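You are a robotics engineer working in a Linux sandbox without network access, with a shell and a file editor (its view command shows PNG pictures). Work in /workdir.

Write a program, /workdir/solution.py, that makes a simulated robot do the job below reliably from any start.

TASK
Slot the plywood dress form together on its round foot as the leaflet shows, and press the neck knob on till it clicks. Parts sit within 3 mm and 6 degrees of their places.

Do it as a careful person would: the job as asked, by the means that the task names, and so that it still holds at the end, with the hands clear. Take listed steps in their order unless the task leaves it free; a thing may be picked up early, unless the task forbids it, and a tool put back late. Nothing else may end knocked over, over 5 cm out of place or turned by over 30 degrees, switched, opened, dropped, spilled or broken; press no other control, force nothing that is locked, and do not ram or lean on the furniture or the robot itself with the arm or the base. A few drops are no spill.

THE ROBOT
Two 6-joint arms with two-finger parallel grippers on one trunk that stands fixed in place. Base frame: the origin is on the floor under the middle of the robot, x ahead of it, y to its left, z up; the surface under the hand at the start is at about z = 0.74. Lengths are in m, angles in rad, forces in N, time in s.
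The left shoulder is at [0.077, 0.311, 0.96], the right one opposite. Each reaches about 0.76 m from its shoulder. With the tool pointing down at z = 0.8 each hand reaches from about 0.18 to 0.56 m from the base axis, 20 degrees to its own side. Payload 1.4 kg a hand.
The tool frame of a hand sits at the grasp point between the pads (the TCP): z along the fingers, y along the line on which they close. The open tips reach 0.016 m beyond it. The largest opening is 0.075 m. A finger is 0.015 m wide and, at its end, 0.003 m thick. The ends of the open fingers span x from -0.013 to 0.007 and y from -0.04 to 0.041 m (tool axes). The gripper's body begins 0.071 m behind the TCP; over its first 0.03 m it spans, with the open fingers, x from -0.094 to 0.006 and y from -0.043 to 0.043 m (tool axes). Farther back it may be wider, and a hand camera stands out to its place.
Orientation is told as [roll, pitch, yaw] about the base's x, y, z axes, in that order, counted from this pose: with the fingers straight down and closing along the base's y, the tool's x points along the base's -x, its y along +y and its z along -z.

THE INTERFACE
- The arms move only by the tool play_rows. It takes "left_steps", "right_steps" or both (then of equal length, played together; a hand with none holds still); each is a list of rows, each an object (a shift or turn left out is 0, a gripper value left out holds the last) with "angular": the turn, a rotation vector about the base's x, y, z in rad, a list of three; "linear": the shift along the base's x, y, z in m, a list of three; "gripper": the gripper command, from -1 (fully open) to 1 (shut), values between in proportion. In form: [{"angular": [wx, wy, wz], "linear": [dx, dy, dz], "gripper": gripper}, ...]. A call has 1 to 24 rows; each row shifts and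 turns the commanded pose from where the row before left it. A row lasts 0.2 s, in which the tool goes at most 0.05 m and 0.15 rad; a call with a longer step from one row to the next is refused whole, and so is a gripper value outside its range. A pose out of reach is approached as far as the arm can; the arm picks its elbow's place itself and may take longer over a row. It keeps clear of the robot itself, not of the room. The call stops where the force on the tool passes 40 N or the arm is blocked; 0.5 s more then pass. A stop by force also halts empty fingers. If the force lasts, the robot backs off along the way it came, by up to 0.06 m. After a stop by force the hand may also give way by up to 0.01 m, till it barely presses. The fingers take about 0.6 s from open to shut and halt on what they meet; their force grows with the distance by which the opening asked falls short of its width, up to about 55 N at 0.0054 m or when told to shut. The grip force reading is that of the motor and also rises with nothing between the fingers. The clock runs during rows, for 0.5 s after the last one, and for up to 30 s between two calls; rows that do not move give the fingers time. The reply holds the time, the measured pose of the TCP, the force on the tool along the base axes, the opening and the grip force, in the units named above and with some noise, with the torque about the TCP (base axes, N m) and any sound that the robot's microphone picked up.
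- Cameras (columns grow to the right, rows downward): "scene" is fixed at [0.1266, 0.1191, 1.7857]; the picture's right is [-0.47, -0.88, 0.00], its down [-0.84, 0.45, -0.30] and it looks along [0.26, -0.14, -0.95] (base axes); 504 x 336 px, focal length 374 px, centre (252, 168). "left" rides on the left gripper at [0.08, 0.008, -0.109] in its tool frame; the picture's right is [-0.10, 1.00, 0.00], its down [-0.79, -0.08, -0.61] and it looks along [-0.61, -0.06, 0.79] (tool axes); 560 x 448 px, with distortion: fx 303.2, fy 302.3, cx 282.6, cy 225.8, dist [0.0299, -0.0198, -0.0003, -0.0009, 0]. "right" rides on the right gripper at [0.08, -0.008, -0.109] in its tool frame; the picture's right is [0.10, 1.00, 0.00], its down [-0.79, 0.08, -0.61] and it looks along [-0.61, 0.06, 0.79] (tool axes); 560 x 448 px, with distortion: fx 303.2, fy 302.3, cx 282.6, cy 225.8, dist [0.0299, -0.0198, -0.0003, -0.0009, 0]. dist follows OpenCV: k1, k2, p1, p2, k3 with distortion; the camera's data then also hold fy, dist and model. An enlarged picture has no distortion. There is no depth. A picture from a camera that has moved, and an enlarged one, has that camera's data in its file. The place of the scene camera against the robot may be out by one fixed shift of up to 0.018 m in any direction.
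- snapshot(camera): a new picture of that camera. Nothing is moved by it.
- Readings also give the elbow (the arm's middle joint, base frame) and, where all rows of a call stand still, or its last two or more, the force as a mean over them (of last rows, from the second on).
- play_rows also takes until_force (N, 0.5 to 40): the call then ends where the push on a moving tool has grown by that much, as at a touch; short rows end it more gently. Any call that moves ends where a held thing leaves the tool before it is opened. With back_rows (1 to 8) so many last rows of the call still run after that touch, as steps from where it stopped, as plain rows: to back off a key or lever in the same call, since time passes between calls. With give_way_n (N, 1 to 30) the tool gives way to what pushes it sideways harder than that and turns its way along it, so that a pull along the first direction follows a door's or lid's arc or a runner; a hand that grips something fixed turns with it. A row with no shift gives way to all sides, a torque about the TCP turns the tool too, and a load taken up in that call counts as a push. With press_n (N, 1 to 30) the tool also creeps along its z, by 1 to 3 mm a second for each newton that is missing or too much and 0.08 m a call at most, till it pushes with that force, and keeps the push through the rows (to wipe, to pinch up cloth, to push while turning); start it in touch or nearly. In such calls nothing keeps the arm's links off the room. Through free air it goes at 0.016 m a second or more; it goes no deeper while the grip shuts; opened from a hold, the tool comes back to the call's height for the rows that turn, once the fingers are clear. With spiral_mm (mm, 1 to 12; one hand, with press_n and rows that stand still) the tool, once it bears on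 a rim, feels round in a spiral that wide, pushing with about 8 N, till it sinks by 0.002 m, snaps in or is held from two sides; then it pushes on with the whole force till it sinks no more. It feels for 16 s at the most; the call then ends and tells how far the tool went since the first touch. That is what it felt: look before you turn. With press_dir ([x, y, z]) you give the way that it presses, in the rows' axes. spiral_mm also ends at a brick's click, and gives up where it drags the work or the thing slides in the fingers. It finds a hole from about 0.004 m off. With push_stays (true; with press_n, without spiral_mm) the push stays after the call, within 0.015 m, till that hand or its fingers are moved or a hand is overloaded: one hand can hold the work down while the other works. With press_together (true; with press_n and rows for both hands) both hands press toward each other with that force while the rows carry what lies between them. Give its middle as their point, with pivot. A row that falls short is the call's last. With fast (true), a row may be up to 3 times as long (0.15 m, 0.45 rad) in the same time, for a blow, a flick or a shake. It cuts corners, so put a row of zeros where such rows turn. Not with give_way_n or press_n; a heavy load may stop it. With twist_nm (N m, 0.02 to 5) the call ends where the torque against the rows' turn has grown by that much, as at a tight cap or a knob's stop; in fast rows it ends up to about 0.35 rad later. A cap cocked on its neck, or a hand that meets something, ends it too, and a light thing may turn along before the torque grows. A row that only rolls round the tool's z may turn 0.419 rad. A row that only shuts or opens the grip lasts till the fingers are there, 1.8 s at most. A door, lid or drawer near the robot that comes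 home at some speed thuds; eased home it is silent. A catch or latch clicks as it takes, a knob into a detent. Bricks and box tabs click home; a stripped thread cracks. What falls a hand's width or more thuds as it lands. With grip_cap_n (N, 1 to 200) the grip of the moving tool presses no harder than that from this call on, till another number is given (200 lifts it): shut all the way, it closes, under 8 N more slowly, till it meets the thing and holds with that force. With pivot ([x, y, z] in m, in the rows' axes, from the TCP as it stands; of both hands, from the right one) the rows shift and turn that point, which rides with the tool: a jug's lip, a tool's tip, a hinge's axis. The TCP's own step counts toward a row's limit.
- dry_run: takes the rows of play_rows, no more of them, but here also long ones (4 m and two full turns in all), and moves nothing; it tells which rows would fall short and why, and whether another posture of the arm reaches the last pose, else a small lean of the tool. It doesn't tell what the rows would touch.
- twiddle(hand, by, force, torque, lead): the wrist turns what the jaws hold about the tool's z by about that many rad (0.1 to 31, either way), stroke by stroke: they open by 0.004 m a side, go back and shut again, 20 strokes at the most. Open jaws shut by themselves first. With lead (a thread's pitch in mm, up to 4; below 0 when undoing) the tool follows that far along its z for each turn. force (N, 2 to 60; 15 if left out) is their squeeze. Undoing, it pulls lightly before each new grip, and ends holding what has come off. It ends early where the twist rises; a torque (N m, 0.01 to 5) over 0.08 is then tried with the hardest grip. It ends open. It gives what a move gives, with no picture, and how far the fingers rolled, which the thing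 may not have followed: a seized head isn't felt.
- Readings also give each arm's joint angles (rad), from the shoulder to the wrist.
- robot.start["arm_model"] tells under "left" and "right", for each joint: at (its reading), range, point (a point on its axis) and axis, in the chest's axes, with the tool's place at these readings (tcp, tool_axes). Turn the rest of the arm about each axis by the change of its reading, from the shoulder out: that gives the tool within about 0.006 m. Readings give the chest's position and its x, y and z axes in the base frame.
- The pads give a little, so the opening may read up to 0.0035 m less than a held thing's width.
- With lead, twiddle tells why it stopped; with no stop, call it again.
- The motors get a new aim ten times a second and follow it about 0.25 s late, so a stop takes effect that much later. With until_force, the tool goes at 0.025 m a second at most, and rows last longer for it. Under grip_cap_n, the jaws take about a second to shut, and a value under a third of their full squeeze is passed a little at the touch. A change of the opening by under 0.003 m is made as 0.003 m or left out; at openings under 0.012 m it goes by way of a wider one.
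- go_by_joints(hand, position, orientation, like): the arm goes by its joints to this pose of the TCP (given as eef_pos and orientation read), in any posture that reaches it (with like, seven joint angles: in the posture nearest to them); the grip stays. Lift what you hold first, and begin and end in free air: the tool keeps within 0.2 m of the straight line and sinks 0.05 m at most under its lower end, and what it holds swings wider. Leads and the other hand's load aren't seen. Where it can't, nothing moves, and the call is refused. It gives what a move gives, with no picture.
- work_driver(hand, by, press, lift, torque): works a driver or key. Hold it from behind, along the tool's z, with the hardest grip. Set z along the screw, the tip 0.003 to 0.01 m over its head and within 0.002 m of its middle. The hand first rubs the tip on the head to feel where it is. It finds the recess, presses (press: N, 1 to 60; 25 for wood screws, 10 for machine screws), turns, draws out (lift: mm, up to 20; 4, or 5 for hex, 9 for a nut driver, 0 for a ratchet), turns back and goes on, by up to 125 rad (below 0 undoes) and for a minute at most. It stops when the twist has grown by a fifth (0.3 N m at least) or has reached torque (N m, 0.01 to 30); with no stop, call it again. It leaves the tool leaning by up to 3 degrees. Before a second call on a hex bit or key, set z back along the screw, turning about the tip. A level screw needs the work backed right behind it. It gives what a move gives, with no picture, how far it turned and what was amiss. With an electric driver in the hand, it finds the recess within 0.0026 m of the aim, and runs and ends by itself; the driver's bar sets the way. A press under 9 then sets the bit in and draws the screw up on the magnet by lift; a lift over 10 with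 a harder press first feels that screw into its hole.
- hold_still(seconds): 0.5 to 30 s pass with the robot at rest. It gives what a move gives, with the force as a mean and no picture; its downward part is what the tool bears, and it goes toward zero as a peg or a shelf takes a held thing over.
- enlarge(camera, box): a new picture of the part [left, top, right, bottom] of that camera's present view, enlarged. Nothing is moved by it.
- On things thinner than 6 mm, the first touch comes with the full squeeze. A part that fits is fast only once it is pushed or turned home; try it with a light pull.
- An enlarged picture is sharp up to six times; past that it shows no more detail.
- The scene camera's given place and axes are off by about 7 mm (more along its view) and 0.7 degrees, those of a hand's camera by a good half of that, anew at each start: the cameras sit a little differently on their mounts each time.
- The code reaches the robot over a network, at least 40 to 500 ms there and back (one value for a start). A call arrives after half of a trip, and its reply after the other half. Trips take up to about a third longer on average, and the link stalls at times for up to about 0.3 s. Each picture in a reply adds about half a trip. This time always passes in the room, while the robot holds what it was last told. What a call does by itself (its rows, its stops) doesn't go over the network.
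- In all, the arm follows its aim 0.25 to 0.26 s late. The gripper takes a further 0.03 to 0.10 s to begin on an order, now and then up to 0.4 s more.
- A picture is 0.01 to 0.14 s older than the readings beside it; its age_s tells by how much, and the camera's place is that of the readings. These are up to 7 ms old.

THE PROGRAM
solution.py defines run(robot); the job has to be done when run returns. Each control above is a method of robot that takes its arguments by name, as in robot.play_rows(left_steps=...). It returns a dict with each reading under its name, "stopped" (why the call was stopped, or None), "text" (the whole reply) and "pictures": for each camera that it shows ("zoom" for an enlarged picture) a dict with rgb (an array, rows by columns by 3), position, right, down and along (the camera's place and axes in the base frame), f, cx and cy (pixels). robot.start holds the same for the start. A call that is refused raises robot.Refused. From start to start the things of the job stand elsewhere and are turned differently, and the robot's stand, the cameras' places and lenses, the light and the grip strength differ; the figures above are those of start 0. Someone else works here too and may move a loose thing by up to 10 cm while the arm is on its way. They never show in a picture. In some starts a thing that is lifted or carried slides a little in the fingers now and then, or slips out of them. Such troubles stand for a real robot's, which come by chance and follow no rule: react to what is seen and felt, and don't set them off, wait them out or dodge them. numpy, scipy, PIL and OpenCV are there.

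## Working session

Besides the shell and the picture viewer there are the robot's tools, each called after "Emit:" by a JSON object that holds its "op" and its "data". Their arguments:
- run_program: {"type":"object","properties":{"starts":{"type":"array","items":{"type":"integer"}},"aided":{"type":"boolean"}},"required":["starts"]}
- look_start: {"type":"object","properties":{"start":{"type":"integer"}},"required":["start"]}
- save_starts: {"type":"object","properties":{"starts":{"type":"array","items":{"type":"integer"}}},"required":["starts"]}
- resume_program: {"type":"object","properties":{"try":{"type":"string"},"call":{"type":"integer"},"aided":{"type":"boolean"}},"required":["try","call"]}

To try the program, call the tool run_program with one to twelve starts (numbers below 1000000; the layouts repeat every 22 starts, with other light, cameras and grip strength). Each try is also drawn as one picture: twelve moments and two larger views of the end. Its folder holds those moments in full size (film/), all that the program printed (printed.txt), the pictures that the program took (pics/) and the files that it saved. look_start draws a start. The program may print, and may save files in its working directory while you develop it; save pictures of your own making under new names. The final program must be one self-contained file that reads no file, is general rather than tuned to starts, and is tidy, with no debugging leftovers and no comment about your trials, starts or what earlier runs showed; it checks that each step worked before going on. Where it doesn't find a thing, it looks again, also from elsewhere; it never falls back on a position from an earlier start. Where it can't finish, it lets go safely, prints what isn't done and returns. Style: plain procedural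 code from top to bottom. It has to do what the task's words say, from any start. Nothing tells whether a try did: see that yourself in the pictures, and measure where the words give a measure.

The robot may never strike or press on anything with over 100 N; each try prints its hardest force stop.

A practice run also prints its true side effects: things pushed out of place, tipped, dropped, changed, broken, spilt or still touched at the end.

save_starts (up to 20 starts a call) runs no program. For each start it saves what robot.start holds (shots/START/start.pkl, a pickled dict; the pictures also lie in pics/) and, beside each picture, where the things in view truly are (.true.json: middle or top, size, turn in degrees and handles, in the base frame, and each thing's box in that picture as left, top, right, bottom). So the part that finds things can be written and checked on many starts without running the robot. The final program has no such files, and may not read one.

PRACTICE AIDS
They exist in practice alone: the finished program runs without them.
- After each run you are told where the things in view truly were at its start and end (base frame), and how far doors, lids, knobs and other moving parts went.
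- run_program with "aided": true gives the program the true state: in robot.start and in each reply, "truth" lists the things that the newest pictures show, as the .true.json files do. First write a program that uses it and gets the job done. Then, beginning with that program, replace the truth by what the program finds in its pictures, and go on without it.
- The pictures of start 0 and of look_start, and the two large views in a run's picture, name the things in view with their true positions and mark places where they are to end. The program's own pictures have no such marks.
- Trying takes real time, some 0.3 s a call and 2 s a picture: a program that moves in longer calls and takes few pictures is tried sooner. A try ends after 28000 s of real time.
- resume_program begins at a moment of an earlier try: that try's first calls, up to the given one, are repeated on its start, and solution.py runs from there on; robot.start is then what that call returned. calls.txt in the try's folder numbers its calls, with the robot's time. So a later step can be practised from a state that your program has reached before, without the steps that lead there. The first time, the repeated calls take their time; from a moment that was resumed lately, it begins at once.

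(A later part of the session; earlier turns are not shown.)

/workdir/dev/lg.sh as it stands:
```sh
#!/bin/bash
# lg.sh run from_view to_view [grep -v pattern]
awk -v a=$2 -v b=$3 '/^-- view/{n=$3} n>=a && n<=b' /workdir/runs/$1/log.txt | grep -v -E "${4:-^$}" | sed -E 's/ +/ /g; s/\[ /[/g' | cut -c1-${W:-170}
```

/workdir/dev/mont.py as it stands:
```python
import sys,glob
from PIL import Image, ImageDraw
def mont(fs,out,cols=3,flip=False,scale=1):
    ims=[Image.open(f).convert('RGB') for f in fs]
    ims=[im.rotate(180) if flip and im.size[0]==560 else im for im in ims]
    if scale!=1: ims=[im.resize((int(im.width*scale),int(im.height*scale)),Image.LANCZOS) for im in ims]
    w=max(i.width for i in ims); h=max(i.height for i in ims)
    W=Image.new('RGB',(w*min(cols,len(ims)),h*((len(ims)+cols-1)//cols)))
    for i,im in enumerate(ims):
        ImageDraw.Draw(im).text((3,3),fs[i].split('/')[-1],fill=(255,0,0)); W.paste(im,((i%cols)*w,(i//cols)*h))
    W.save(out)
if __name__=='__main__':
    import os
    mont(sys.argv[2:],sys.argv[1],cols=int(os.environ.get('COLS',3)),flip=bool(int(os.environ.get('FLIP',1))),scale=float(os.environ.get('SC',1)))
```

Emit:
{"op": "run_program", "data": {"starts": [70004,70005,70006,70007,70008,70009,70010,70011,70012,70013,70014,70015]}}

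```text
start 70004: the program ran to its end; ended at 835 s after 508 calls; force stops 0; side effects: none; picture: runs/034_start70004/film.png
truly, at the start (base frame, m): weighted round foot middle [0.468, 0.034, 0.751], turned 66.0 degrees; short skirt panel middle [0.46, 0.296, 0.799], turned -95.0 degrees; tall skirt panel middle [0.615, 0.282, 0.811], turned -95.0 degrees; wide bodice panel middle [0.544, 0.339, 0.792], turned -95.0 degrees; narrow bodice panel middle [0.536, 0.238, 0.78], turned -95.0 degrees; large hoop middle [0.615, -0.21, 0.758], turned -91.0 degrees; middle hoop middle [0.474, -0.261, 0.758], turned -91.0 degrees; small hoop middle [0.506, -0.134, 0.758], turned -91.0 degrees; neck knob middle [0.547, -0.323, 0.761], turned -170.0 degrees; dress hoop board middle [0.545, -0.2, 0.748], turned -91.0 degrees; dress panel board middle [0.52, 0.291, 0.75], turned -95.0 degrees
truly, at the end (base frame, m): weighted round foot middle [0.468, 0.032, 0.751], turned 84.0 degrees; short skirt panel middle [0.469, 0.032, 0.801], turned -96.0 degrees; tall skirt panel middle [0.469, 0.032, 0.813], turned 174.0 degrees; wide bodice panel middle [0.469, 0.032, 0.896], turned -95.0 degrees; narrow bodice panel middle [0.472, 0.032, 0.908], turned 175.0 degrees; large hoop middle [0.469, 0.032, 0.78], turned -85.0 degrees; middle hoop middle [0.469, 0.033, 0.806], turned -63.0 degrees; small hoop middle [0.468, 0.032, 0.83], turned -53.0 degrees; neck knob middle [0.469, 0.033, 0.941], turned -127.0 degrees; dress panel board middle [0.52, 0.291, 0.75], turned -95.0 degrees; cardboard base middle [0.566, -0.428, 0.745], turned 91.0 degrees; dress hoop board middle [0.545, -0.2, 0.748], turned -91.0 degrees
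[v27 c90] SAY turned 20
[v112 c309] SAY stopped in row 21 (left hand): the held thing left the tool; the commanded pose is now the measured one []
[v112 c309] setback: the wide bodice slipped out of the fingers
[v175 c506] done: the knob has clicked
views 175 calls 509 real 963 sim 834.6

start 70005: the program ran to its end; ended at 846 s after 513 calls; force stops 0; side effects: none; picture: runs/034_start70005/film.png
truly, at the start (base frame, m): weighted round foot middle [0.498, 0.057, 0.751], turned 1.0 degrees; short skirt panel middle [0.47, 0.282, 0.799], turned -93.0 degrees; tall skirt panel middle [0.625, 0.272, 0.811], turned -93.0 degrees; wide bodice panel middle [0.553, 0.327, 0.792], turned -93.0 degrees; narrow bodice panel middle [0.547, 0.225, 0.78], turned -93.0 degrees; large hoop middle [0.6, -0.213, 0.758], turned -91.0 degrees; middle hoop middle [0.459, -0.264, 0.758], turned -91.0 degrees; small hoop middle [0.491, -0.137, 0.758], turned -91.0 degrees; neck knob middle [0.564, -0.042, 0.753], turned 168.0 degrees; cardboard base middle [0.507, -0.443, 0.745], turned 97.0 degrees; dress hoop board middle [0.53, -0.202, 0.748], turned -91.0 degrees; dress panel board middle [0.53, 0.278, 0.75], turned -93.0 degrees
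truly, at the end (base frame, m): weighted round foot middle [0.498, 0.057, 0.751], turned 1.0 degrees; short skirt panel middle [0.498, 0.057, 0.801], turned -89.0 degrees; tall skirt panel middle [0.498, 0.057, 0.813], turned -179.0 degrees; wide bodice panel middle [0.497, 0.056, 0.896], turned -89.0 degrees; narrow bodice panel middle [0.501, 0.056, 0.908], turned -179.0 degrees; large hoop middle [0.498, 0.057, 0.78], turned -72.0 degrees; middle hoop middle [0.498, 0.057, 0.806], turned 127.0 degrees; small hoop middle [0.498, 0.057, 0.83], turned -58.0 degrees; neck knob middle [0.497, 0.056, 0.941], turned 98.0 degrees; cardboard base middle [0.507, -0.443, 0.745], turned 97.0 degrees; dress panel board middle [0.53, 0.278, 0.75], turned -94.0 degrees; dress hoop board middle [0.53, -0.202, 0.748], turned -91.0 degrees
[v11 c46] SETDOWN knob [0.35 0.02 0.75] 1
[v76 c218] SETDOWN middle hoop [ 0.35 -0.22  0.75] 7
[v179 c510] done: the knob has clicked
views 179 calls 513 real 1262 sim 845.9

start 70006: the program ran to its end; ended at 729 s after 452 calls; force stops 0; side effects: none; picture: runs/034_start70006/film.png
truly, at the start (base frame, m): weighted round foot middle [0.538, 0.026, 0.751], turned -83.0 degrees; short skirt panel middle [0.438, 0.265, 0.799], turned -81.0 degrees; tall skirt panel middle [0.591, 0.29, 0.811], turned -81.0 degrees; wide bodice panel middle [0.508, 0.327, 0.792], turned -81.0 degrees; narrow bodice panel middle [0.525, 0.227, 0.78], turned -81.0 degrees; large hoop middle [0.618, -0.217, 0.758], turned -91.0 degrees; middle hoop middle [0.477, -0.267, 0.758], turned -91.0 degrees; small hoop middle [0.509, -0.14, 0.758], turned -91.0 degrees; neck knob middle [0.465, -0.198, 0.761], turned -95.0 degrees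; cardboard base middle [0.496, -0.439, 0.745], turned 89.0 degrees; dress panel board middle [0.497, 0.275, 0.75], turned -81.0 degrees
truly, at the end (base frame, m): weighted round foot middle [0.538, 0.026, 0.751], turned -83.0 degrees; short skirt panel middle [0.538, 0.026, 0.801], turned -83.0 degrees; tall skirt panel middle [0.538, 0.026, 0.813], turned -172.0 degrees; wide bodice panel middle [0.538, 0.026, 0.896], turned -82.0 degrees; narrow bodice panel middle [0.542, 0.027, 0.908], turned -172.0 degrees; large hoop middle [0.538, 0.026, 0.78], turned -115.0 degrees; middle hoop middle [0.538, 0.026, 0.806], turned -42.0 degrees; small hoop middle [0.539, 0.026, 0.83], turned -32.0 degrees; neck knob middle [0.539, 0.027, 0.941], turned -94.0 degrees; cardboard base middle [0.496, -0.439, 0.745], turned 89.0 degrees; dress panel board middle [0.497, 0.274, 0.75], turned -81.0 degrees; dress hoop board middle [0.548, -0.206, 0.748], turned -91.0 degrees
[v161 c449] done: the knob has clicked
views 161 calls 452 real 895 sim 729.2

start 70007: the program ran to its end; ended at 770 s after 497 calls; force stops 0; side effects: none; picture: runs/034_start70007/film.png
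truly, at the start (base frame, m): weighted round foot middle [0.466, 0.088, 0.751], turned 70.0 degrees; short skirt panel middle [0.474, 0.344, 0.799], turned -101.0 degrees; tall skirt panel middle [0.626, 0.313, 0.811], turned -101.0 degrees; wide bodice panel middle [0.562, 0.377, 0.792], turned -101.0 degrees; large hoop middle [0.61, -0.165, 0.758], turned -90.0 degrees; middle hoop middle [0.47, -0.217, 0.758], turned -90.0 degrees; small hoop middle [0.5, -0.09, 0.758], turned -90.0 degrees; neck knob middle [0.444, -0.017, 0.757], turned 72.0 degrees; cardboard base middle [0.578, -0.387, 0.745], turned 81.0 degrees; dress panel board middle [0.533, 0.332, 0.75], turned -101.0 degrees; dress hoop board middle [0.54, -0.155, 0.748], turned -90.0 degrees
truly, at the end (base frame, m): weighted round foot middle [0.467, 0.086, 0.751], turned 88.0 degrees; short skirt panel middle [0.467, 0.087, 0.801], turned -92.0 degrees; tall skirt panel middle [0.467, 0.086, 0.813], turned 178.0 degrees; wide bodice panel middle [0.467, 0.087, 0.896], turned -91.0 degrees; narrow bodice panel middle [0.47, 0.087, 0.908], turned 179.0 degrees; large hoop middle [0.467, 0.087, 0.78], turned -74.0 degrees; middle hoop middle [0.467, 0.087, 0.806], turned -63.0 degrees; small hoop middle [0.466, 0.087, 0.83], turned -34.0 degrees; neck knob middle [0.467, 0.087, 0.941], turned 25.0 degrees; dress panel board middle [0.532, 0.332, 0.75], turned -102.0 degrees; cardboard base middle [0.578, -0.387, 0.745], turned 81.0 degrees; dress hoop board middle [0.54, -0.155, 0.748], turned -90.0 degrees
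[v12 c43] SETDOWN knob [ 0.35 -0.02  0.75] 2
[v36 c119] SAY turned 20
[v172 c494] done: the knob has clicked
views 172 calls 497 real 952 sim 769.7

start 70008: the program ran to its end; ended at 894 s after 527 calls; force stops 0; side effects: none; picture: runs/034_start70008/film.png
truly, at the start (base frame, m): weighted round foot middle [0.578, 0.062, 0.751], turned 7.0 degrees; short skirt panel middle [0.442, 0.299, 0.799], turned -84.0 degrees; tall skirt panel middle [0.596, 0.316, 0.811], turned -84.0 degrees; wide bodice panel middle [0.516, 0.358, 0.792], turned -84.0 degrees; narrow bodice panel middle [0.527, 0.257, 0.78], turned -84.0 degrees; large hoop middle [0.61, -0.165, 0.758], turned -90.0 degrees; middle hoop middle [0.47, -0.217, 0.758], turned -90.0 degrees; small hoop middle [0.5, -0.09, 0.758], turned -90.0 degrees; neck knob middle [0.551, -0.274, 0.761], turned 84.0 degrees; dress panel board middle [0.502, 0.306, 0.75], turned -84.0 degrees; cardboard base middle [0.575, -0.397, 0.745], turned 71.0 degrees
truly, at the end (base frame, m): weighted round foot middle [0.579, 0.061, 0.751], turned 17.0 degrees; short skirt panel middle [0.579, 0.06, 0.801], turned -73.0 degrees; tall skirt panel middle [0.58, 0.061, 0.813], turned -163.0 degrees; wide bodice panel middle [0.58, 0.06, 0.896], turned -73.0 degrees; narrow bodice panel middle [0.583, 0.061, 0.908], turned -163.0 degrees; large hoop middle [0.58, 0.062, 0.78], turned -51.0 degrees; middle hoop middle [0.579, 0.061, 0.806], turned -46.0 degrees; small hoop middle [0.58, 0.061, 0.83], turned -111.0 degrees; neck knob middle [0.58, 0.06, 0.942], turned 108.0 degrees; dress panel board middle [0.502, 0.306, 0.75], turned -84.0 degrees; cardboard base middle [0.575, -0.397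, 0.745], turned 71.0 degrees; dress hoop board middle [0.54, -0.155, 0.748], turned -90.0 degrees
[v28 c94] SAY turned 12
[v81 c235] SAY stopped in row 6 (right hand): the held thing left the tool; the commanded pose is now the measured one []
[v81 c235] setback: the middle hoop slipped out of the fingers
[v171 c524] done: the knob has clicked
views 171 calls 527 real 988 sim 894.0

start 70009: the program ran to its end; ended at 798 s after 473 calls; force stops 0; side effects: none; picture: runs/034_start70009/film.png
truly, at the start (base frame, m): weighted round foot middle [0.565, -0.014, 0.751], turned -140.0 degrees; short skirt panel middle [0.467, 0.247, 0.799], turned -91.0 degrees; tall skirt panel middle [0.622, 0.243, 0.811], turned -91.0 degrees; wide bodice panel middle [0.548, 0.295, 0.792], turned -91.0 degrees; narrow bodice panel middle [0.546, 0.193, 0.78], turned -91.0 degrees; large hoop middle [0.61, -0.265, 0.758], turned -90.0 degrees; middle hoop middle [0.47, -0.317, 0.758], turned -90.0 degrees; small hoop middle [0.5, -0.19, 0.758], turned -90.0 degrees; neck knob middle [0.566, -0.375, 0.761], turned -32.0 degrees; cardboard base middle [0.522, -0.496, 0.745], turned 78.0 degrees; dress panel board middle [0.527, 0.245, 0.75], turned -91.0 degrees; dress hoop board middle [0.54, -0.255, 0.748], turned -90.0 degrees
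truly, at the end (base frame, m): weighted round foot middle [0.567, -0.015, 0.751], turned -167.0 degrees; short skirt panel middle [0.567, -0.016, 0.801], turned -166.0 degrees; tall skirt panel middle [0.567, -0.016, 0.813], turned -76.0 degrees; wide bodice panel middle [0.567, -0.016, 0.896], turned -167.0 degrees; narrow bodice panel middle [0.566, -0.012, 0.908], turned -77.0 degrees; large hoop middle [0.567, -0.015, 0.78], turned -44.0 degrees; middle hoop middle [0.567, -0.016, 0.806], turned -108.0 degrees; small hoop middle [0.567, -0.015, 0.83], turned -45.0 degrees; neck knob middle [0.567, -0.016, 0.941], turned -23.0 degrees; cardboard base middle [0.522, -0.496, 0.745], turned 78.0 degrees; dress panel board middle [0.527, 0.245, 0.75], turned -91.0 degrees; dress hoop board middle [0.54, -0.255, 0.748], turned -90.0 degrees
[v27 c87] SAY turned -28
[v173 c470] done: the knob has clicked
views 173 calls 473 real 959 sim 797.9

start 70010: the program ran to its end; ended at 891 s after 541 calls; force stops 0; side effects: none; picture: runs/034_start70010/film.png
truly, at the start (base frame, m): weighted round foot middle [0.461, 0.086, 0.751], turned 167.0 degrees; short skirt panel middle [0.456, 0.322, 0.799], turned -89.0 degrees; tall skirt panel middle [0.611, 0.323, 0.811], turned -89.0 degrees; wide bodice panel middle [0.536, 0.373, 0.792], turned -89.0 degrees; narrow bodice panel middle [0.537, 0.271, 0.78], turned -89.0 degrees; large hoop middle [0.61, -0.165, 0.758], turned -90.0 degrees; middle hoop middle [0.47, -0.217, 0.758], turned -90.0 degrees; small hoop middle [0.5, -0.09, 0.758], turned -90.0 degrees; neck knob middle [0.441, 0.007, 0.753], turned 156.0 degrees; cardboard base middle [0.516, -0.401, 0.745], turned 75.0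 degrees; dress panel board middle [0.516, 0.322, 0.75], turned -89.0 degrees
truly, at the end (base frame, m): weighted round foot middle [0.461, 0.084, 0.751], turned 177.0 degrees; short skirt panel middle [0.461, 0.084, 0.801], turned -92.0 degrees; tall skirt panel middle [0.461, 0.084, 0.813], turned 177.0 degrees; wide bodice panel middle [0.462, 0.084, 0.896], turned -92.0 degrees; narrow bodice panel middle [0.465, 0.084, 0.908], turned 178.0 degrees; large hoop middle [0.462, 0.085, 0.78], turned -65.0 degrees; middle hoop middle [0.462, 0.084, 0.806], turned -155.0 degrees; small hoop middle [0.461, 0.084, 0.83], turned -45.0 degrees; neck knob middle [0.462, 0.084, 0.941], turned 27.0 degrees; cardboard base middle [0.516, -0.401, 0.745], turned 75.0 degrees; dress panel board middle [0.516, 0.322, 0.75], turned -90.0 degrees; dress hoop board middle [0.54, -0.155, 0.748], turned -90.0 degrees
[v9 c35] SETDOWN knob [0.35 0.14 0.75] 2
[v31 c108] SAY turned 12
[v76 c239] SETDOWN middle hoop [ 0.35 -0.1   0.75] 8
[v173 c538] done: the knob has clicked
views 173 calls 541 real 1157 sim 891.5

start 70011: the program ran to its end; ended at 943 s after 561 calls; force stops 0; side effects: none; picture: runs/034_start70011/film.png
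truly, at the start (base frame, m): weighted round foot middle [0.487, 0.07, 0.751], turned 27.0 degrees; short skirt panel middle [0.448, 0.314, 0.799], turned -73.0 degrees; tall skirt panel middle [0.597, 0.358, 0.811], turned -73.0 degrees; wide bodice panel middle [0.511, 0.385, 0.792], turned -73.0 degrees; narrow bodice panel middle [0.54, 0.287, 0.78], turned -73.0 degrees; large hoop middle [0.622, -0.167, 0.758], turned -90.0 degrees; middle hoop middle [0.482, -0.219, 0.758], turned -90.0 degrees; small hoop middle [0.512, -0.092, 0.758], turned -90.0 degrees; neck knob middle [0.363, -0.184, 0.753], turned 105.0 degrees; cardboard base middle [0.539, -0.407, 0.745], turned 101.0 degrees; dress panel board middle [0.506, 0.331, 0.75], turned -73.0 degrees; dress hoop board middle [0.552, -0.157, 0.748], turned -90.0 degrees
truly, at the end (base frame, m): weighted round foot middle [0.487, 0.07, 0.751], turned 27.0 degrees; short skirt panel middle [0.487, 0.07, 0.801], turned -154.0 degrees; tall skirt panel middle [0.487, 0.07, 0.813], turned -64.0 degrees; wide bodice panel middle [0.488, 0.07, 0.896], turned -154.0 degrees; narrow bodice panel middle [0.486, 0.073, 0.908], turned -64.0 degrees; large hoop middle [0.487, 0.069, 0.78], turned -31.0 degrees; middle hoop middle [0.487, 0.069, 0.806], turned -46.0 degrees; small hoop middle [0.488, 0.07, 0.83], turned -21.0 degrees; neck knob middle [0.488, 0.07, 0.941], turned 178.0 degrees; dress panel board middle [0.505, 0.331, 0.75], turned -73.0 degrees; cardboard base middle [0.539, -0.407, 0.745], turned 101.0 degrees; dress hoop board middle [0.553, -0.158, 0.748], turned -90.0 degrees
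[v17 c53] SAY stopped in row 16 (left hand): the held thing left the tool; the commanded pose is now the measured one []
[v17 c53] setback: the knob slipped out of the fingers
[v87 c251] SAY stopped in row 6 (right hand): the held thing left the tool; the commanded pose is now the measured one []
[v87 c251] setback: the middle hoop slipped out of the fingers
[v92 c285] setback: the fingers did not close on the middle hoop as they should
[v180 c559] done: the knob has clicked
views 180 calls 562 real 1085 sim 942.8

start 70012: the program ran to its end; ended at 830 s after 513 calls; force stops 0; side effects: none; picture: runs/034_start70012/film.png
truly, at the start (base frame, m): weighted round foot middle [0.518, 0.025, 0.751], turned -72.0 degrees; short skirt panel middle [0.455, 0.262, 0.799], turned -91.0 degrees; tall skirt panel middle [0.61, 0.258, 0.811], turned -91.0 degrees; wide bodice panel middle [0.536, 0.31, 0.792], turned -91.0 degrees; narrow bodice panel middle [0.534, 0.208, 0.78], turned -91.0 degrees; large hoop middle [0.61, -0.215, 0.758], turned -90.0 degrees; middle hoop middle [0.47, -0.267, 0.758], turned -90.0 degrees; small hoop middle [0.5, -0.14, 0.758], turned -90.0 degrees; neck knob middle [0.554, -0.306, 0.761], turned 139.0 degrees; cardboard base middle [0.498, -0.429, 0.745], turned 100.0 degrees; dress panel board middle [0.515, 0.26, 0.75], turned -91.0 degrees; dress hoop board middle [0.54, -0.205, 0.748], turned -90.0 degrees
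truly, at the end (base frame, m): weighted round foot middle [0.518, 0.025, 0.751], turned -73.0 degrees; short skirt panel middle [0.517, 0.025, 0.801], turned -163.0 degrees; tall skirt panel middle [0.517, 0.026, 0.813], turned -73.0 degrees; wide bodice panel middle [0.517, 0.026, 0.896], turned -163.0 degrees; narrow bodice panel middle [0.516, 0.029, 0.908], turned -73.0 degrees; large hoop middle [0.517, 0.026, 0.78], turned 1.0 degrees; middle hoop middle [0.518, 0.025, 0.806], turned -6.0 degrees; small hoop middle [0.517, 0.026, 0.83], turned -36.0 degrees; neck knob middle [0.517, 0.025, 0.941], turned -157.0 degrees; cardboard base middle [0.498, -0.429, 0.745], turned 100.0 degrees; dress panel board middle [0.515, 0.26, 0.75], turned -91.0 degrees; dress hoop board middle [0.54, -0.205, 0.748], turned -90.0 degrees
[v64 c181] SETDOWN large hoop [0.35 0.02 0.75] 2
[v179 c510] done: the knob has clicked
views 179 calls 513 real 1055 sim 830.4

start 70013: the program ran to its end; ended at 795 s after 470 calls; force stops 0; side effects: none; picture: runs/034_start70013/film.png
truly, at the start (base frame, m): weighted round foot middle [0.476, 0.0, 0.751], turned -79.0 degrees; short skirt panel middle [0.457, 0.272, 0.799], turned -88.0 degrees; tall skirt panel middle [0.612, 0.277, 0.811], turned -88.0 degrees; wide bodice panel middle [0.536, 0.325, 0.792], turned -88.0 degrees; narrow bodice panel middle [0.539, 0.223, 0.78], turned -88.0 degrees; large hoop middle [0.616, -0.223, 0.758], turned -90.0 degrees; middle hoop middle [0.476, -0.274, 0.758], turned -90.0 degrees; small hoop middle [0.507, -0.147, 0.758], turned -90.0 degrees; dress hoop board middle [0.546, -0.212, 0.748], turned -90.0 degrees; cardboard base middle [0.503, -0.433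, 0.745], turned 79.0 degrees; dress panel board middle [0.517, 0.274, 0.75], turned -88.0 degrees
truly, at the end (base frame, m): weighted round foot middle [0.476, 0.001, 0.751], turned -79.0 degrees; short skirt panel middle [0.476, 0.001, 0.801], turned -169.0 degrees; tall skirt panel middle [0.477, 0.001, 0.813], turned -79.0 degrees; wide bodice panel middle [0.476, 0.0, 0.896], turned -169.0 degrees; narrow bodice panel middle [0.476, 0.004, 0.908], turned -79.0 degrees; large hoop middle [0.477, 0.001, 0.78], turned -27.0 degrees; middle hoop middle [0.476, 0.0, 0.806], turned -111.0 degrees; small hoop middle [0.477, 0.001, 0.83], turned -32.0 degrees; neck knob middle [0.476, 0.0, 0.941], turned -60.0 degrees; cardboard base middle [0.503, -0.433, 0.745], turned 79.0 degrees; dress panel board middle [0.517, 0.274, 0.75], turned -88.0 degrees; dress hoop board middle [0.546, -0.212, 0.748], turned -90.0 degrees
[v161 c467] done: the knob has clicked
views 161 calls 470 real 933 sim 794.5

start 70014: the program ran to its end; ended at 990 s after 594 calls; force stops 0; side effects: none; picture: runs/034_start70014/film.png
truly, at the start (base frame, m): weighted round foot middle [0.531, 0.041, 0.751], turned -117.0 degrees; short skirt panel middle [0.469, 0.301, 0.799], turned -100.0 degrees; tall skirt panel middle [0.622, 0.274, 0.811], turned -100.0 degrees; wide bodice panel middle [0.557, 0.336, 0.792], turned -100.0 degrees; narrow bodice panel middle [0.539, 0.236, 0.78], turned -100.0 degrees; large hoop middle [0.606, -0.212, 0.758], turned -89.0 degrees; middle hoop middle [0.467, -0.266, 0.758], turned -89.0 degrees; small hoop middle [0.494, -0.139, 0.758], turned -89.0 degrees; neck knob middle [0.362, -0.288, 0.753], turned -15.0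 degrees; dress panel board middle [0.528, 0.291, 0.75], turned -100.0 degrees; cardboard base middle [0.622, -0.46, 0.745], turned 95.0 degrees; dress hoop board middle [0.535, -0.203, 0.748], turned -89.0 degrees
truly, at the end (base frame, m): weighted round foot middle [0.534, 0.04, 0.751], turned -70.0 degrees; short skirt panel middle [0.534, 0.04, 0.801], turned -70.0 degrees; tall skirt panel middle [0.535, 0.04, 0.813], turned -160.0 degrees; wide bodice panel middle [0.534, 0.04, 0.896], turned -69.0 degrees; narrow bodice panel middle [0.537, 0.042, 0.908], turned -159.0 degrees; large hoop middle [0.535, 0.04, 0.78], turned -42.0 degrees; middle hoop middle [0.534, 0.041, 0.806], turned -31.0 degrees; small hoop middle [0.535, 0.041, 0.83], turned -52.0 degrees; neck knob middle [0.534, 0.04, 0.941], turned 66.0 degrees; dress panel board middle [0.528, 0.291, 0.75], turned -100.0 degrees; dress hoop board middle [0.535, -0.203, 0.748], turned -89.0 degrees; cardboard base middle [0.622, -0.46, 0.745], turned 95.0 degrees
[v22 c64] SETDOWN knob [0.39 0.02 0.75] 1
[v54 c151] SAY turned 48
[v174 c490] setback: the knob is not where it was
[v198 c591] done: the knob has clicked
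views 198 calls 594 real 1122 sim 990.4

start 70015: the program ran to its end; ended at 733 s after 482 calls; force stops 0; side effects: none; picture: runs/034_start70015/film.png
truly, at the start (base frame, m): weighted round foot middle [0.47, 0.026, 0.751], turned 142.0 degrees; short skirt panel middle [0.454, 0.255, 0.799], turned -91.0 degrees; tall skirt panel middle [0.609, 0.252, 0.811], turned -91.0 degrees; wide bodice panel middle [0.535, 0.304, 0.792], turned -91.0 degrees; narrow bodice panel middle [0.533, 0.202, 0.78], turned -91.0 degrees; large hoop middle [0.61, -0.215, 0.758], turned -90.0 degrees; middle hoop middle [0.47, -0.267, 0.758], turned -90.0 degrees; small hoop middle [0.5, -0.14, 0.758], turned -90.0 degrees; neck knob middle [0.588, -0.327, 0.761], turned -84.0 degrees; cardboard base middle [0.584, -0.457, 0.745], turned 74.0 degrees; dress panel board middle [0.514, 0.254, 0.75], turned -91.0 degrees; dress hoop board middle [0.54, -0.205, 0.748], turned -90.0 degrees
truly, at the end (base frame, m): weighted round foot middle [0.47, 0.026, 0.751], turned 120.0 degrees; short skirt panel middle [0.471, 0.026, 0.801], turned -151.0 degrees; tall skirt panel middle [0.471, 0.025, 0.813], turned -60.0 degrees; wide bodice panel middle [0.471, 0.025, 0.896], turned -150.0 degrees; narrow bodice panel middle [0.469, 0.028, 0.908], turned -60.0 degrees; large hoop middle [0.471, 0.025, 0.78], turned -9.0 degrees; middle hoop middle [0.47, 0.025, 0.806], turned -92.0 degrees; small hoop middle [0.471, 0.026, 0.83], turned -18.0 degrees; neck knob middle [0.471, 0.025, 0.941], turned -58.0 degrees; dress panel board middle [0.514, 0.254, 0.75], turned -91.0 degrees; cardboard base middle [0.584, -0.457, 0.745], turned 74.0 degrees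; dress hoop board middle [0.54, -0.205, 0.748], turned -90.0 degrees
[v31 c97] SAY turned -24
[v169 c479] done: the knob has clicked
views 169 calls 482 real 931 sim 732.5
```

```bash
cd /workdir; dev/lg.sh 034_start70004 110 122 "saw " | head -50; echo ======; dev/lg.sh 034_start70011 15 24 "saw " | head -40;  echo ======; dev/lg.sh 034_start70011 87 99 "saw (tall|short|large|foot)" | head -60; echo =====;  dev/lg.sh 034_start70014 172 181 "saw (tall|short|large|foot|mid|small|wide|narr)" | head -50
```

```text
-- view 110 left f=693 call 301 t=616
 play left 3 rows [0.43 -0.67 -19.56] at [542.4 336.3 838.5] F [0.6, 0.3, 2.2] open 0.038 lag 3 
-- view 111 left f=644 call 303 t=618
 play left 1 rows [0. 0. 0.] 1.0 at [542.1 336.5 838.5] F [-1.8, 0.0, 0.2] open 0.0149 lag 3 
 play left 6 rows [0.25 0.2 40.01] at [539.3 335.5 871.6] F [-1.3, 1.4, -0.6] open 0.0149 lag 5 
-- view 112 left f=598 call 306 t=622
 play left 29 rows [-71.25 -303.55 114.46] at [511.4 114.4 1013.4] F [0.9, 0.0, 0.6] open 0.0 lag 0 stopped in row 21 (left hand): the held thing left the tool; the comma
SAY stopped in row 21 (left hand): the held thing left the tool; the commanded pose is now the measured one []
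setback: the wide bodice slipped out of the fingers
 play left 1 rows [0. 0. 0.] at [511.4 114.4 1013.4] F [1.0, -0.4, 0.6] open 0.0 lag 0 
 play right 1 rows [0.08 2.15 -1.92] at [300.7 -420.4 996.8] F [0.9, -0.2, 0.7] open 0.0749 lag 2 
 play left 1 rows [0. 0. 0.] -1.0 at [511.2 114.5 1013.8] F [1.0, 0.2, 0.0] open 0.0749 lag 0 
 play left 24 rows [-201.72 3.55 -83.34] at [309.7 119.1 932. ] F [0.2, -0.5, 1.7] open 0.0749 lag 2 
-- view 113 left f=723 call 315 t=633
 play left 32 rows [-17.94 305.72 56.21] at [291. 423. 986.] F [-0.7, -0.4, -0.6] open 0.0749 lag 1 
 play right 32 rows [16.4 345.94 -55.38] at [316.8 -72.8 942.8] F [0.3, 0.1, 2.6] open 0.0749 lag 2 
-- view 114 right f=733 call 322 t=644
 play right 33 rows [-19.6 -348.48 52.18] at [296.5 -421.2 993.4] F [-0.2, -1.4, -1.0] open 0.0749 lag 2 
 play left 29 rows [144.07 -311.6 -70.13] at [436.3 111.6 916.9] F [1.7, -1.8, 0.6] open 0.0749 lag 1 
-- view 115 left f=515 call 329 t=655
 FOUND wide bodice [(0.95, 1.0, 1.0), (0.95, 1.0, 1.0), (0.95, 1.0, 1.0), (0.95, 1.0, 1.0)] 1.2s [508.55 135.12 791.44] 1
 play left 29 rows [-143.3 312.82 71.14] at [293.3 424.1 987.4] F [-1.0, 0.5, -2.1] open 0.0749 lag 1 
PLAN wide bodice left width 16 grip pitch 40 heading -6 tool tilt 41 part tilt 1
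 play left 1 rows [0. 0. 0.] -0.01333333333333342 at [293. 424.4 987.4] F [1.5, 1.0, 0.4] open 0.038 lag 1 
 play left 27 rows [217.98 -285.48 -106.88] at [509.8 139.2 882.1] F [0.8, 0.1, 0.5] open 0.038 lag 2 
-- view 116 left f=873 call 337 t=672
 play left 5 rows [5.88 -0.37 -7.62] at [515.8 138. 875.6] F [-0.4, 0.8, 0.4] open 0.038 lag 3 
-- view 117 left f=878 call 339 t=675
 play left 4 rows [1.19 1.99 -21.32] at [517.6 140.2 855.1] F [-0.4, -0.2, -0.3] open 0.038 lag 4 
-- view 118 left f=693 call 341 t=677
 play left 4 rows [-0.43 -0.33 -21.27] at [516.9 140.1 832.8] F [-0.4, -0.2, 0.5] open 0.038 lag 3 
-- view 119 left f=641 call 343 t=679
 play left 1 rows [0. 0. 0.] 1.0 at [517.8 139.4 833.5] F [-0.8, 0.6, -0.7] open 0.0149 lag 4 
 play left 6 rows [0.26 0.33 40.02] at [515.1 141.5 865.9] F [0.4, -0.1, -1.1] open 0.0149 lag 5 
-- view 120 left f=597 call 346 t=682
 play left 18 rows [-47.66 -109.16 116.57] at [469.6 32.6 988.8] F [1.3, -0.4, 1.0] open 0.0149 lag 2 
 play right 23 rows [184.31 324.05 -41.71] at [481.4 -98.4 950.1] F [3.2, -0.4, 0.2] open 0.0749 lag 2 
-- view 121 right f=576 call 351 t=693
-- view 122 left f=571 call 352 t=696
LOWER wide bodice True h 40.2 aside 2.98 angle 0.21 lag 1.6
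 play left 5 rows [-2.97 -0.22 -12.14] at [466.5 32.9 974.1] F [4.2, -3.5, 1.5] open 0.0149 lag 1 
 play left 6 rows [-0.35 -0.4 1.76] at [465.3 31.9 976. ] F [1.3, -1.1, 0.6] open 0.0149 lag 1 
 play left 6 rows [0.69 0.49 -0.12] at [466.1 32.7 977.5] F [0.5, -0.1, 0.5] open 0.0149 lag 2 
======
-- view 15 left f=1235 call 45 t=135
 play left 6 rows [0.38 -2.42 3.22] at [366.9 -181.9 764.3] F [-0.6, 1.2, 1.2] open 0.0481 lag 3 
 play left 6 rows [-0.95 0.86 -1.58] at [366.1 -181.5 762.9] F [0.2, 0.2, 1.2] open 0.0481 lag 3 
 play left 1 rows [0. 0. 0.] 1.0 at [366.1 -182.4 763.5] F [-0.6, 0.4, 0.6] open 0.0244 lag 4 
 play left 6 rows [0.18 0.22 40.05] at [364.6 -180.6 795.4] F [3.2, -4.1, -3.4] open 0.0244 lag 4 
-- view 16 left f=1155 call 50 t=140
-- view 17 scene f=605 call 51 t=144
 MISS narrow bodice n2 sup 0.53 col 0.97 share 1.00 off [1.32 -0.74 1.24] [0.81 -0.08 0.09]
 play left 20 rows [-14.56 273.42 -2.32] at [352.7 67.4 842.3] F [-1.2, 2.4, 0.6] open 0.0 lag 0 stopped in row 16 (left hand): the held thing left the tool; the commande
SAY stopped in row 16 (left hand): the held thing left the tool; the commanded pose is now the measured one []
setback: the knob slipped out of the fingers
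 play left 1 rows [0. 0. 0.] at [352.9 67.4 842.5] F [0.4, 0.8, 0.4] open 0.0 lag 0 
 play right 1 rows [-0.11 0.86 -0.3 ] at [292. -415.4 991. ] F [1.7, -1.2, -1.5] open 0.075 lag 1 
 play left 1 rows [0. 0. 0.] -1.0 at [353.1 67.6 842.6] F [0.0, 0.0, 0.5] open 0.0747 lag 0 
 play left 25 rows [-26.34 89.71 86.13] at [325.7 156.5 928.6] F [0.5, -1.1, 0.7] open 0.0747 lag 1 
-- view 18 left f=1274 call 60 t=164
 play left 27 rows [-38.74 264.84 60.42] at [286.7 421.1 987.7] F [0.2, -0.6, -0.7] open 0.0747 lag 2 
 play right 33 rows [48.18 372.71 -56.34] at [339.7 -41.9 936.9] F [0.2, 0.3, 1.2] open 0.075 lag 2 
-- view 19 right f=1286 call 67 t=175
 play right 33 rows [-47.48 -376.74 56.13] at [293.6 -417.4 989.2] F [-1.0, 1.6, -0.9] open 0.075 lag 3 
 play left 36 rows [-21.9 -342.94 -71.26] at [264.5 78.7 918. ] F [-0.2, 2.3, 0.1] open 0.0747 lag 1 
-- view 20 left f=533 call 74 t=184
-- view 21 left f=1361 call 75 t=186
 FOUND knob [(0.95, 0.91, 1.0), (0.33, 0.7, 1.0), (0.28, 0.84, 1.0), (0.33, 0.82, 1.0), (0.24, 0.82, 1.0), (0.32, 0.81, 1.0), (0.31, 0.99, 1.0), (0.41, 0.72, 1.0), (0.39,
 play left 36 rows [23.28 342.72 71.23] at [288. 421.9 988.4] F [3.2, 0.7, 2.1] open 0.0747 lag 1 
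PLAN short skirt left width 58 grip pitch 40 heading 17 tool tilt 40 part tilt 0
 play left 1 rows [0. 0. 0.] -1.0 at [288. 421.9 988.3] F [1.7, 0.3, 0.2] open 0.0747 lag 1 
 play left 20 rows [156.66 -108.24 -127.84] at [445.7 312.8 862.8] F [1.1, -0.1, 0.6] open 0.0747 lag 2 
-- view 22 left f=641 call 82 t=202
 play left 4 rows [-1.11 0.21 -23.15] at [444.6 313.2 839.7] F [-0.4, 1.0, 0.8] open 0.0747 lag 2 
-- view 23 left f=565 call 84 t=205
 play left 3 rows [0.3 -0.49 -20.16] at [444.9 313.3 819.2] F [-1.0, -0.1, 1.2] open 0.0747 lag 1 
-- view 24 left f=533 call 86 t=207
 play left 6 rows [0.2 -1.01 0.34] at [445.3 312.2 819.4] F [0.4, 0.5, 0.3] open 0.0747 lag 1 
 play left 1 rows [0. 0. 0.] 1.0 at [445.5 312.2 819.2] F [0.5, 0.0, 1.1] open 0.0589 lag 1 
 play left 6 rows [0.16 0.13 40.12] at [443.7 311.7 854.3] F [-3.3, 0.3, -1.8] open 0.0591 lag 4 
======
-- view 87 right f=724 call 248 t=519
 saw middle hoop n1 sup 1.07 col 1.00 share 0.89 off [2.98 0.51 1.32] [-0.21 -0.26 1.07]
 play right 27 rows [2.56 291.17 100.19] at [485.5 -255. 894.9] F [-0.5, -1.0, -2.5] open 0.0 lag 0 stopped in row 6 (right hand): the held thing left the tool; the comma
SAY stopped in row 6 (right hand): the held thing left the tool; the commanded pose is now the measured one []
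setback: the middle hoop slipped out of the fingers
 play left 1 rows [0.4 0.37 2.89] at [286.8 420.8 990.2] F [1.4, -0.7, -1.2] open 0.075 lag 2 
 play right 1 rows [-0.2 -0.4 -0.5] at [485.4 -255.3 894.6] F [0.2, 0.9, -0.1] open 0.0 lag 0 
 play right 21 rows [-192.94 -162.82 97.64] at [292.4 -417.4 991.8] F [-0.4, 0.2, -1.2] open 0.0 lag 1 
 play left 27 rows [40.2 -263.9 -62.34] at [328.4 158.3 931.3] F [0.7, -0.2, 1.5] open 0.075 lag 4 
-- view 88 left f=726 call 259 t=531
 saw foot n1 sup 0.93 col 0.91 share 0.42 off [0.13 0.13 -0.04] [-0.58 0.62 0.48]
 saw short skirt n1 sup 0.91 col 0.89 share 0.47 off [0.06 -0. -0.01] [0.17 -0.02 -0.03]
 saw tall skirt n1 sup 0.87 col 0.68 share 0.46 off [0.01 -0.05 -0.03] [-0.21 0.13 -0.09]
 saw large hoop n1 sup 1.09 col 0.90 share 0.69 off [-0. -0.03 0.02] [-0.05 -0.08 -0. ]
 play left 27 rows [-40.71 262.64 57.45] at [286.8 419.3 985.2] F [-1.2, -1.4, -2.2] open 0.075 lag 1 
 play right 1 rows [0. 0. 0.] -1.0 at [291.9 -417.3 992.8] F [-0.4, 0.0, -0.6] open 0.075 lag 1 
 play right 33 rows [49.41 374.51 -58.6 ] at [342.4 -43. 934.4] F [3.2, 1.6, 0.4] open 0.075 lag 1 
-- view 89 right f=756 call 267 t=543
 saw foot n1 sup 0.91 col 0.77 share 0.42 off [0.05 0.2 -0.67] [-1.53 0.65 0.1 ]
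 saw short skirt n1 sup 0.88 col 1.00 share 0.35 off [-0.04 -0.06 0.07] [-0.08 -0.15 -0.07]
 saw tall skirt n1 sup 0.85 col 0.69 share 0.54 off [0.53 0.2 2.69] [0.12 -1.84 -0.26]
 saw large hoop n1 sup 1.04 col 0.95 share 0.58 off [-0.22 -0.52 -2.24] [-0.39 0.33 -0.36]
 play right 14 rows [54.51 -183.24 -17.06] at [396.2 -226.5 918.9] F [2.3, 0.8, 1.1] open 0.075 lag 2 
-- view 90 right f=520 call 270 t=548
 saw small hoop n2 sup 0.84 col 1.00 share 1.00 off [0.06 -0.09 0.06] [0.19 0.05 -0.48]
 saw hoop board n1 sup 0.95 col 0.84 share 0.74 off [-0.11 -0.06 -0.01] [-0.17 -0.3 -0.74]
 FOUND middle hoop [(1.08, 0.95, 1.0)] 0.2s [496.86 -225.27 749.36] 0
 play right 22 rows [-103.31 -190.8 73.2 ] at [293. -417. 990.2] F [-0.6, 1.0, 0.1] open 0.075 lag 1 
PLAN middle hoop left width 12 grip pitch 50 heading -33 tool tilt 50 part tilt 0
 play left 1 rows [0. 0. 0.] 0.09333333333333327 at [286.5 419.2 985.5] F [-0.6, 0.1, -0.2] open 0.0338 lag 0 
 play left 34 rows [229.85 -607.55 -182.43] at [517.3 -189.7 807.2] F [5.6, -7.8, -0.9] open 0.0338 lag 5 
-- view 91 left f=659 call 277 t=587
 saw middle hoop n1 sup 1.03 col 0.93 share 1.00 off [-0.11 -0.04 0.29] [-0.76 -0.2 2.66]
 saw hoop board n1 sup 1.00 col 0.85 share 0.19 off [-0.13 0.19 0.17] [-0.06 0.04 0.25]
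 play left 4 rows [-1.72 0.93 -21.65] at [516. -186.7 786.3] F [2.7, -3.5, 0.6] open 0.0338 lag 5 
-- view 92 left f=706 call 279 t=589
 saw middle hoop n1 sup 1.01 col 0.96 share 1.00 off [-0.03 0.05 0.08] [-0.03 1.05 -0.83]
 play left 4 rows [-0.21 -1.62 -21.76] at [514.8 -186.3 765.7] F [-8.3, 9.9, 2.8] open 0.0338 lag 7 
 play left 6 rows [0.97 -2.11 0.09] at [517.8 -189.7 772. ] F [2.8, -4.0, 2.2] open 0.0336 lag 13 
 play left 6 rows [-2.04 1.25 0.01] at [514.9 -188.2 767.6] F [-0.7, 1.3, 2.6] open 0.0336 lag 8 
 play left 6 rows [0.68 -0.23 0.61] at [515.4 -188.9 766.7] F [-1.0, 1.7, 2.0] open 0.0338 lag 7 
 play left 1 rows [0. 0. 0.] 1.0 at [514.2 -194.3 770.9] F [-0.2, -0.5, 1.4] open 0.0 lag 12 
 play left 1 rows [0. 0. 0.] 0.09333333333333327 at [515. -192.8 770.1] F [4.8, -6.9, -0.6] open 0.034 lag 10 
setback: the fingers did not close on the middle hoop as they should
 play left 2 rows [1.19 -2.99 9.92] at [512.6 -192.7 766.9] F [-5.2, 5.6, 0.4] open 0.034 lag 4 
 play left 1 rows [0. 0. 0.] -0.06666666666666665 at [514.2 -191.2 767.4] F [-0.4, 0.3, -0.7] open 0.04 lag 2 
 play left 6 rows [0.06 0.48 40.03] at [514.3 -190.9 804.5] F [-0.9, -1.0, -0.1] open 0.04 lag 3 
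 play right 1 rows [-0.57 0.75 0.32] at [292.5 -416.9 990.1] F [0.9, -0.7, -0.4] open 0.075 lag 0 
 play left 1 rows [0. 0. 0.] -1.0 at [514.3 -191.1 805.6] F [0.8, -0.9, -0.8] open 0.075 lag 2 
 play left 45 rows [-187.38 347.97 122.42] at [329.5 156.9 934.5] F [1.3, -0.9, 0.7] open 0.075 lag 7 
-- view 93 left f=712 call 294 t=606
 saw foot n1 sup 0.90 col 0.90 share 0.41 off [0.13 0.09 -0.01] [0.61 1.4 0.87]
 saw short skirt n1 sup 0.86 col 0.90 share 0.47 off [-0. 0.03 -0.82] [0.24 -0.05 -0.16]
 saw tall skirt n1 sup 0.88 col 0.69 share 0.46 off [-0.01 0.04 -0.93] [0.14 0.13 -0.15]
 saw large hoop n1 sup 1.09 col 0.91 share 0.69 off [-0.03 0.18 -0.1 ] [-0.12 0.09 0.2 ]
 play left 27 rows [-41.9 265.84 54.34] at [287.1 422.8 988.3] F [1.4, 1.1, 1.8] open 0.075 lag 6 
 play right 33 rows [48.5 373.88 -55.99] at [340.5 -42.6 937.2] F [0.1, 0.4, 1.4] open 0.075 lag 3 
-- view 94 right f=759 call 301 t=616
 saw foot n1 sup 0.89 col 0.76 share 0.43 off [0.08 0.18 -0.91] [-1.29 0.57 0.37]
 saw short skirt n1 sup 0.84 col 1.00 share 0.43 off [0.11 0. 0.28] [-0.06 0.28 -0.23]
=====
-- view 172 right f=1023 call 480 t=946
 saw narrow bodice n1 sup 0.94 col 0.84 share 0.54 off [0.05 0.09 -0.18] [-0.02 0.06 -0.26]
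 saw wide bodice n1 sup 0.91 col 0.99 share 0.66 off [-0.41 -0.06 0.32] [0.04 -0.51 -0. ]
 saw short skirt n1 sup 0.92 col 0.89 share 0.09 off [0.01 0.23 -0.22] [-0.24 -0.1 -0.3 ]
 saw tall skirt n1 sup 0.93 col 0.23 share 0.09 off [-0.05 -0. 0. ] [0.05 -0.04 0.06]
 saw small hoop n1 sup 1.06 col 0.72 share 0.17 off [-0.13 0.04 -0.19] [-0.31 -0.04 0.05]
-- view 173 left f=884 call 481 t=948
 saw narrow bodice n1 sup 0.95 col 1.00 share 0.66 off [-0.08 0.31 0.4 ] [-0.37 0.49 -0.27]
 saw wide bodice n1 sup 0.98 col 1.00 share 0.29 off [0.03 0.08 0.26] [0.16 -0.2 -0.07]
LOWER narrow bodice True h -0.1 aside 0.11 angle 0.15 lag 2.0
 play right 23 rows [-173.39 -362.02 -19.04] at [282.9 -414.7 986. ] F [2.6, 0.0, 2.3] open 0.0752 lag 1 
 play left 21 rows [-242.86 374.53 1.1 ] at [290.6 418. 988.2] F [1.7, -0.2, 1.4] open 0.0296 lag 3 
PLAN knob right width 26 grip pitch 60 heading -60 tool tilt 30 part tilt 90
 play right 1 rows [0. 0. 0.] -0.28 at [282.5 -414.7 985.8] F [0.9, -0.6, 1.3] open 0.048 lag 1 
 play right 32 rows [104.49 423.35 -181.94] at [388.4 8.5 805.9] F [-0.9, -1.3, 0.8] open 0.048 lag 2 
-- view 174 right f=1353 call 490 t=964
 MISS knob n3 sup 0.21 col 0.12 share 0.35 off [-7.59 1.06 1.76] [-0.8 37.82 7.51]
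setback: the knob is not where it was
 play left 1 rows [2.82 0.3 -0.52] at [291. 417.4 987.7] F [-2.2, -0.1, -1.5] open 0.0296 lag 1 
 play right 1 rows [0.07 -0.38 1.91] at [388.1 7.9 805.9] F [2.6, 2.1, 0.1] open 0.048 lag 1 
 play right 32 rows [-104.54 -424.87 180.69] at [282.9 -414.8 986. ] F [1.8, -0.6, 0.9] open 0.048 lag 2 
 play left 1 rows [0. 0. 0.] -1.0 at [291.4 418. 988.9] F [-1.4, -0.7, -0.3] open 0.0752 lag 1 
 play left 27 rows [80.04 -292.19 -56.97] at [371.1 125.7 932.9] F [-1.8, 0.7, 0.6] open 0.0752 lag 2 
-- view 175 left f=546 call 500 t=974
 saw foot n1 sup 0.95 col 0.82 share 0.40 off [-0.04 -0.03 0.24] [0.61 -1.29 1.25]
 MISS short skirt n3 sup 0.47 col 0.47 share 0.33 off [1.04 -1.53 0.46] [0.85 -0.26 -0.63]
 saw tall skirt n3 sup 0.68 col 0.43 share 0.28 off [0.16 -0.01 -0.2 ] [0.51 0.1 -0.02]
 saw large hoop n1 sup 1.04 col 0.91 share 0.63 off [-0.19 0.04 0.23] [-0.13 0.15 0.55]
 saw middle hoop n1 sup 1.03 col 0.98 share 0.70 off [-0.01 0.07 0.26] [0.16 -0.65 -0.13]
 saw small hoop n1 sup 0.90 col 1.00 share 0.76 off [-0.47 -0.25 0.19] [0.11 -0.37 0.01]
 saw wide bodice n1 sup 0.90 col 0.95 share 0.53 off [0.16 -0.01 0.33] [-0.27 -0.33 -0.16]
 saw narrow bodice n1 sup 0.89 col 0.94 share 0.56 off [0.36 0.14 -0.24] [0.41 -0.82 -0.06]
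 play left 27 rows [-82.42 292.86 58.31] at [290.1 418.4 989.1] F [-2.1, -0.7, -1.5] open 0.0752 lag 2 
 play right 1 rows [0. 0. 0.] -1.0 at [281.6 -415.5 986. ] F [0.0, 0.5, -0.4] open 0.0752 lag 3 
 play right 29 rows [109.68 338.12 -61.84] at [393.6 -79.9 927.5] F [0.1, 0.7, 1.5] open 0.0752 lag 3 
-- view 176 right f=553 call 508 t=985
 saw foot n1 sup 0.91 col 0.71 share 0.40 off [0.16 0.07 -0.32] [-0.66 0.74 0.32]
 saw short skirt n3 sup 0.78 col 0.51 share 0.24 off [0.13 -0.16 1.05] [0.71 -0.05 0.1 ]
 saw tall skirt n3 sup 0.72 col 0.16 share 0.25 off [0.13 0.02 -0.83] [-0.17 0.19 -0.04]
 saw large hoop n1 sup 1.05 col 0.96 share 0.59 off [-0.02 -0.07 -0.1 ] [0.3 0.2 -0.04]
 saw middle hoop n1 sup 1.01 col 0.98 share 0.60 off [-0.14 0.1 0.21] [0.47 -0.23 -0.17]
 saw small hoop n1 sup 0.87 col 0.99 share 0.69 off [0.04 -0.21 0.03] [0.11 0.06 -0.02]
 saw wide bodice n1 sup 0.97 col 0.99 share 0.62 off [0.16 0.18 1.74] [0.07 -1.06 -0.5 ]
 saw narrow bodice n1 sup 0.89 col 0.64 share 0.51 off [0.04 0.2 -0.33] [0.18 0.25 0.02]
 play right 29 rows [-109.98 -336.96 59.15] at [282.5 -416. 983.4] F [2.9, -0.2, 0.8] open 0.0752 lag 1 
 play left 40 rows [-12.77 -375.88 -102.14] at [275.2 42.5 891. ] F [-0.5, 0.8, 1.3] open 0.0752 lag 4 
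-- view 177 left f=1360 call 515 t=997
 MISS knob n3 sup 0.15 col 0.14 share 0.90 off [5.04 0.68 -0.68] [6.68 -0.44 -39.5 ]
 play left 6 rows [23.36 2.63 20.51] at [299. 46.6 908.6] F [-4.4, 3.0, 0.0] open 0.0752 lag 2 
-- view 178 left f=514 call 518 t=999
```

```bash
cd /workdir/runs; grep -h "knob" 034_start70014/log.txt | grep -n "FOUND\|SETDOWN\|PLAN" ; FLIP=0 COLS=3 SC=1 python3 ../dev/mont.py /tmp/m.png 034_start70004/v115.jpg 034_start70004/v117.jpg 034_start70011/v091.jpg 034_start70011/v092.jpg 034_start70014/v174.jpg 034_start70014/v178.jpg
```

```text
10:   FOUND knob [(0.98, 0.9, 1.0), (0.97, 0.87, 1.0), (0.97, 0.86, 1.0), (0.6, 0.75, 1.0), (0.44, 0.8, 1.0), (0.6, 0.83, 1.0), (0.5, 0.67, 1.0), (0.56, 0.79, 1.0), (0.65, 0.83, 1.0), (0.95, 0.89, 1.0), (0.33, 0.99, 1.0), (0.59, 0.87, 1.0)] 2.6s [ 367.13 -284.7   755.17] 138
11:PLAN knob right width 26 grip pitch 95 heading -3 tool tilt 43 part tilt 138
16:SETDOWN knob [0.39 0.02 0.75] 1
17:   FOUND knob [(0.97, 0.93, 1.0), (0.58, 0.89, 1.0), (0.31, 0.84, 1.0), (0.45, 0.85, 1.0), (0.3, 0.69, 1.0), (0.2, 0.88, 1.0), (0.41, 0.92, 1.0), (0.4, 0.85, 1.0), (0.97, 0.94, 1.0), (0.41, 0.94, 1.0), (0.31, 0.8, 1.0), (0.2, 0.96, 1.0)] 0.8s [391.16  18.83 755.47] 90
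18:PLAN knob right width 26 grip pitch 60 heading -60 tool tilt 30 part tilt 90
22:   FOUND knob [(0.95, 0.97, 1.0), (0.95, 0.97, 1.0), (0.18, 0.86, 1.0), (0.41, 0.83, 1.0), (0.32, 0.86, 1.0), (0.28, 0.78, 1.0), (0.43, 0.86, 1.0), (0.27, 0.81, 1.0), (0.58, 0.93, 1.0), (0.29, 0.9, 1.0), (0.19, 0.99, 1.0), (0.27, 0.94, 1.0)] 0.6s [349.11  72.32 753.56] 90
23:PLAN knob right width 26 grip pitch 55 heading -56 tool tilt 35 part tilt 90
```

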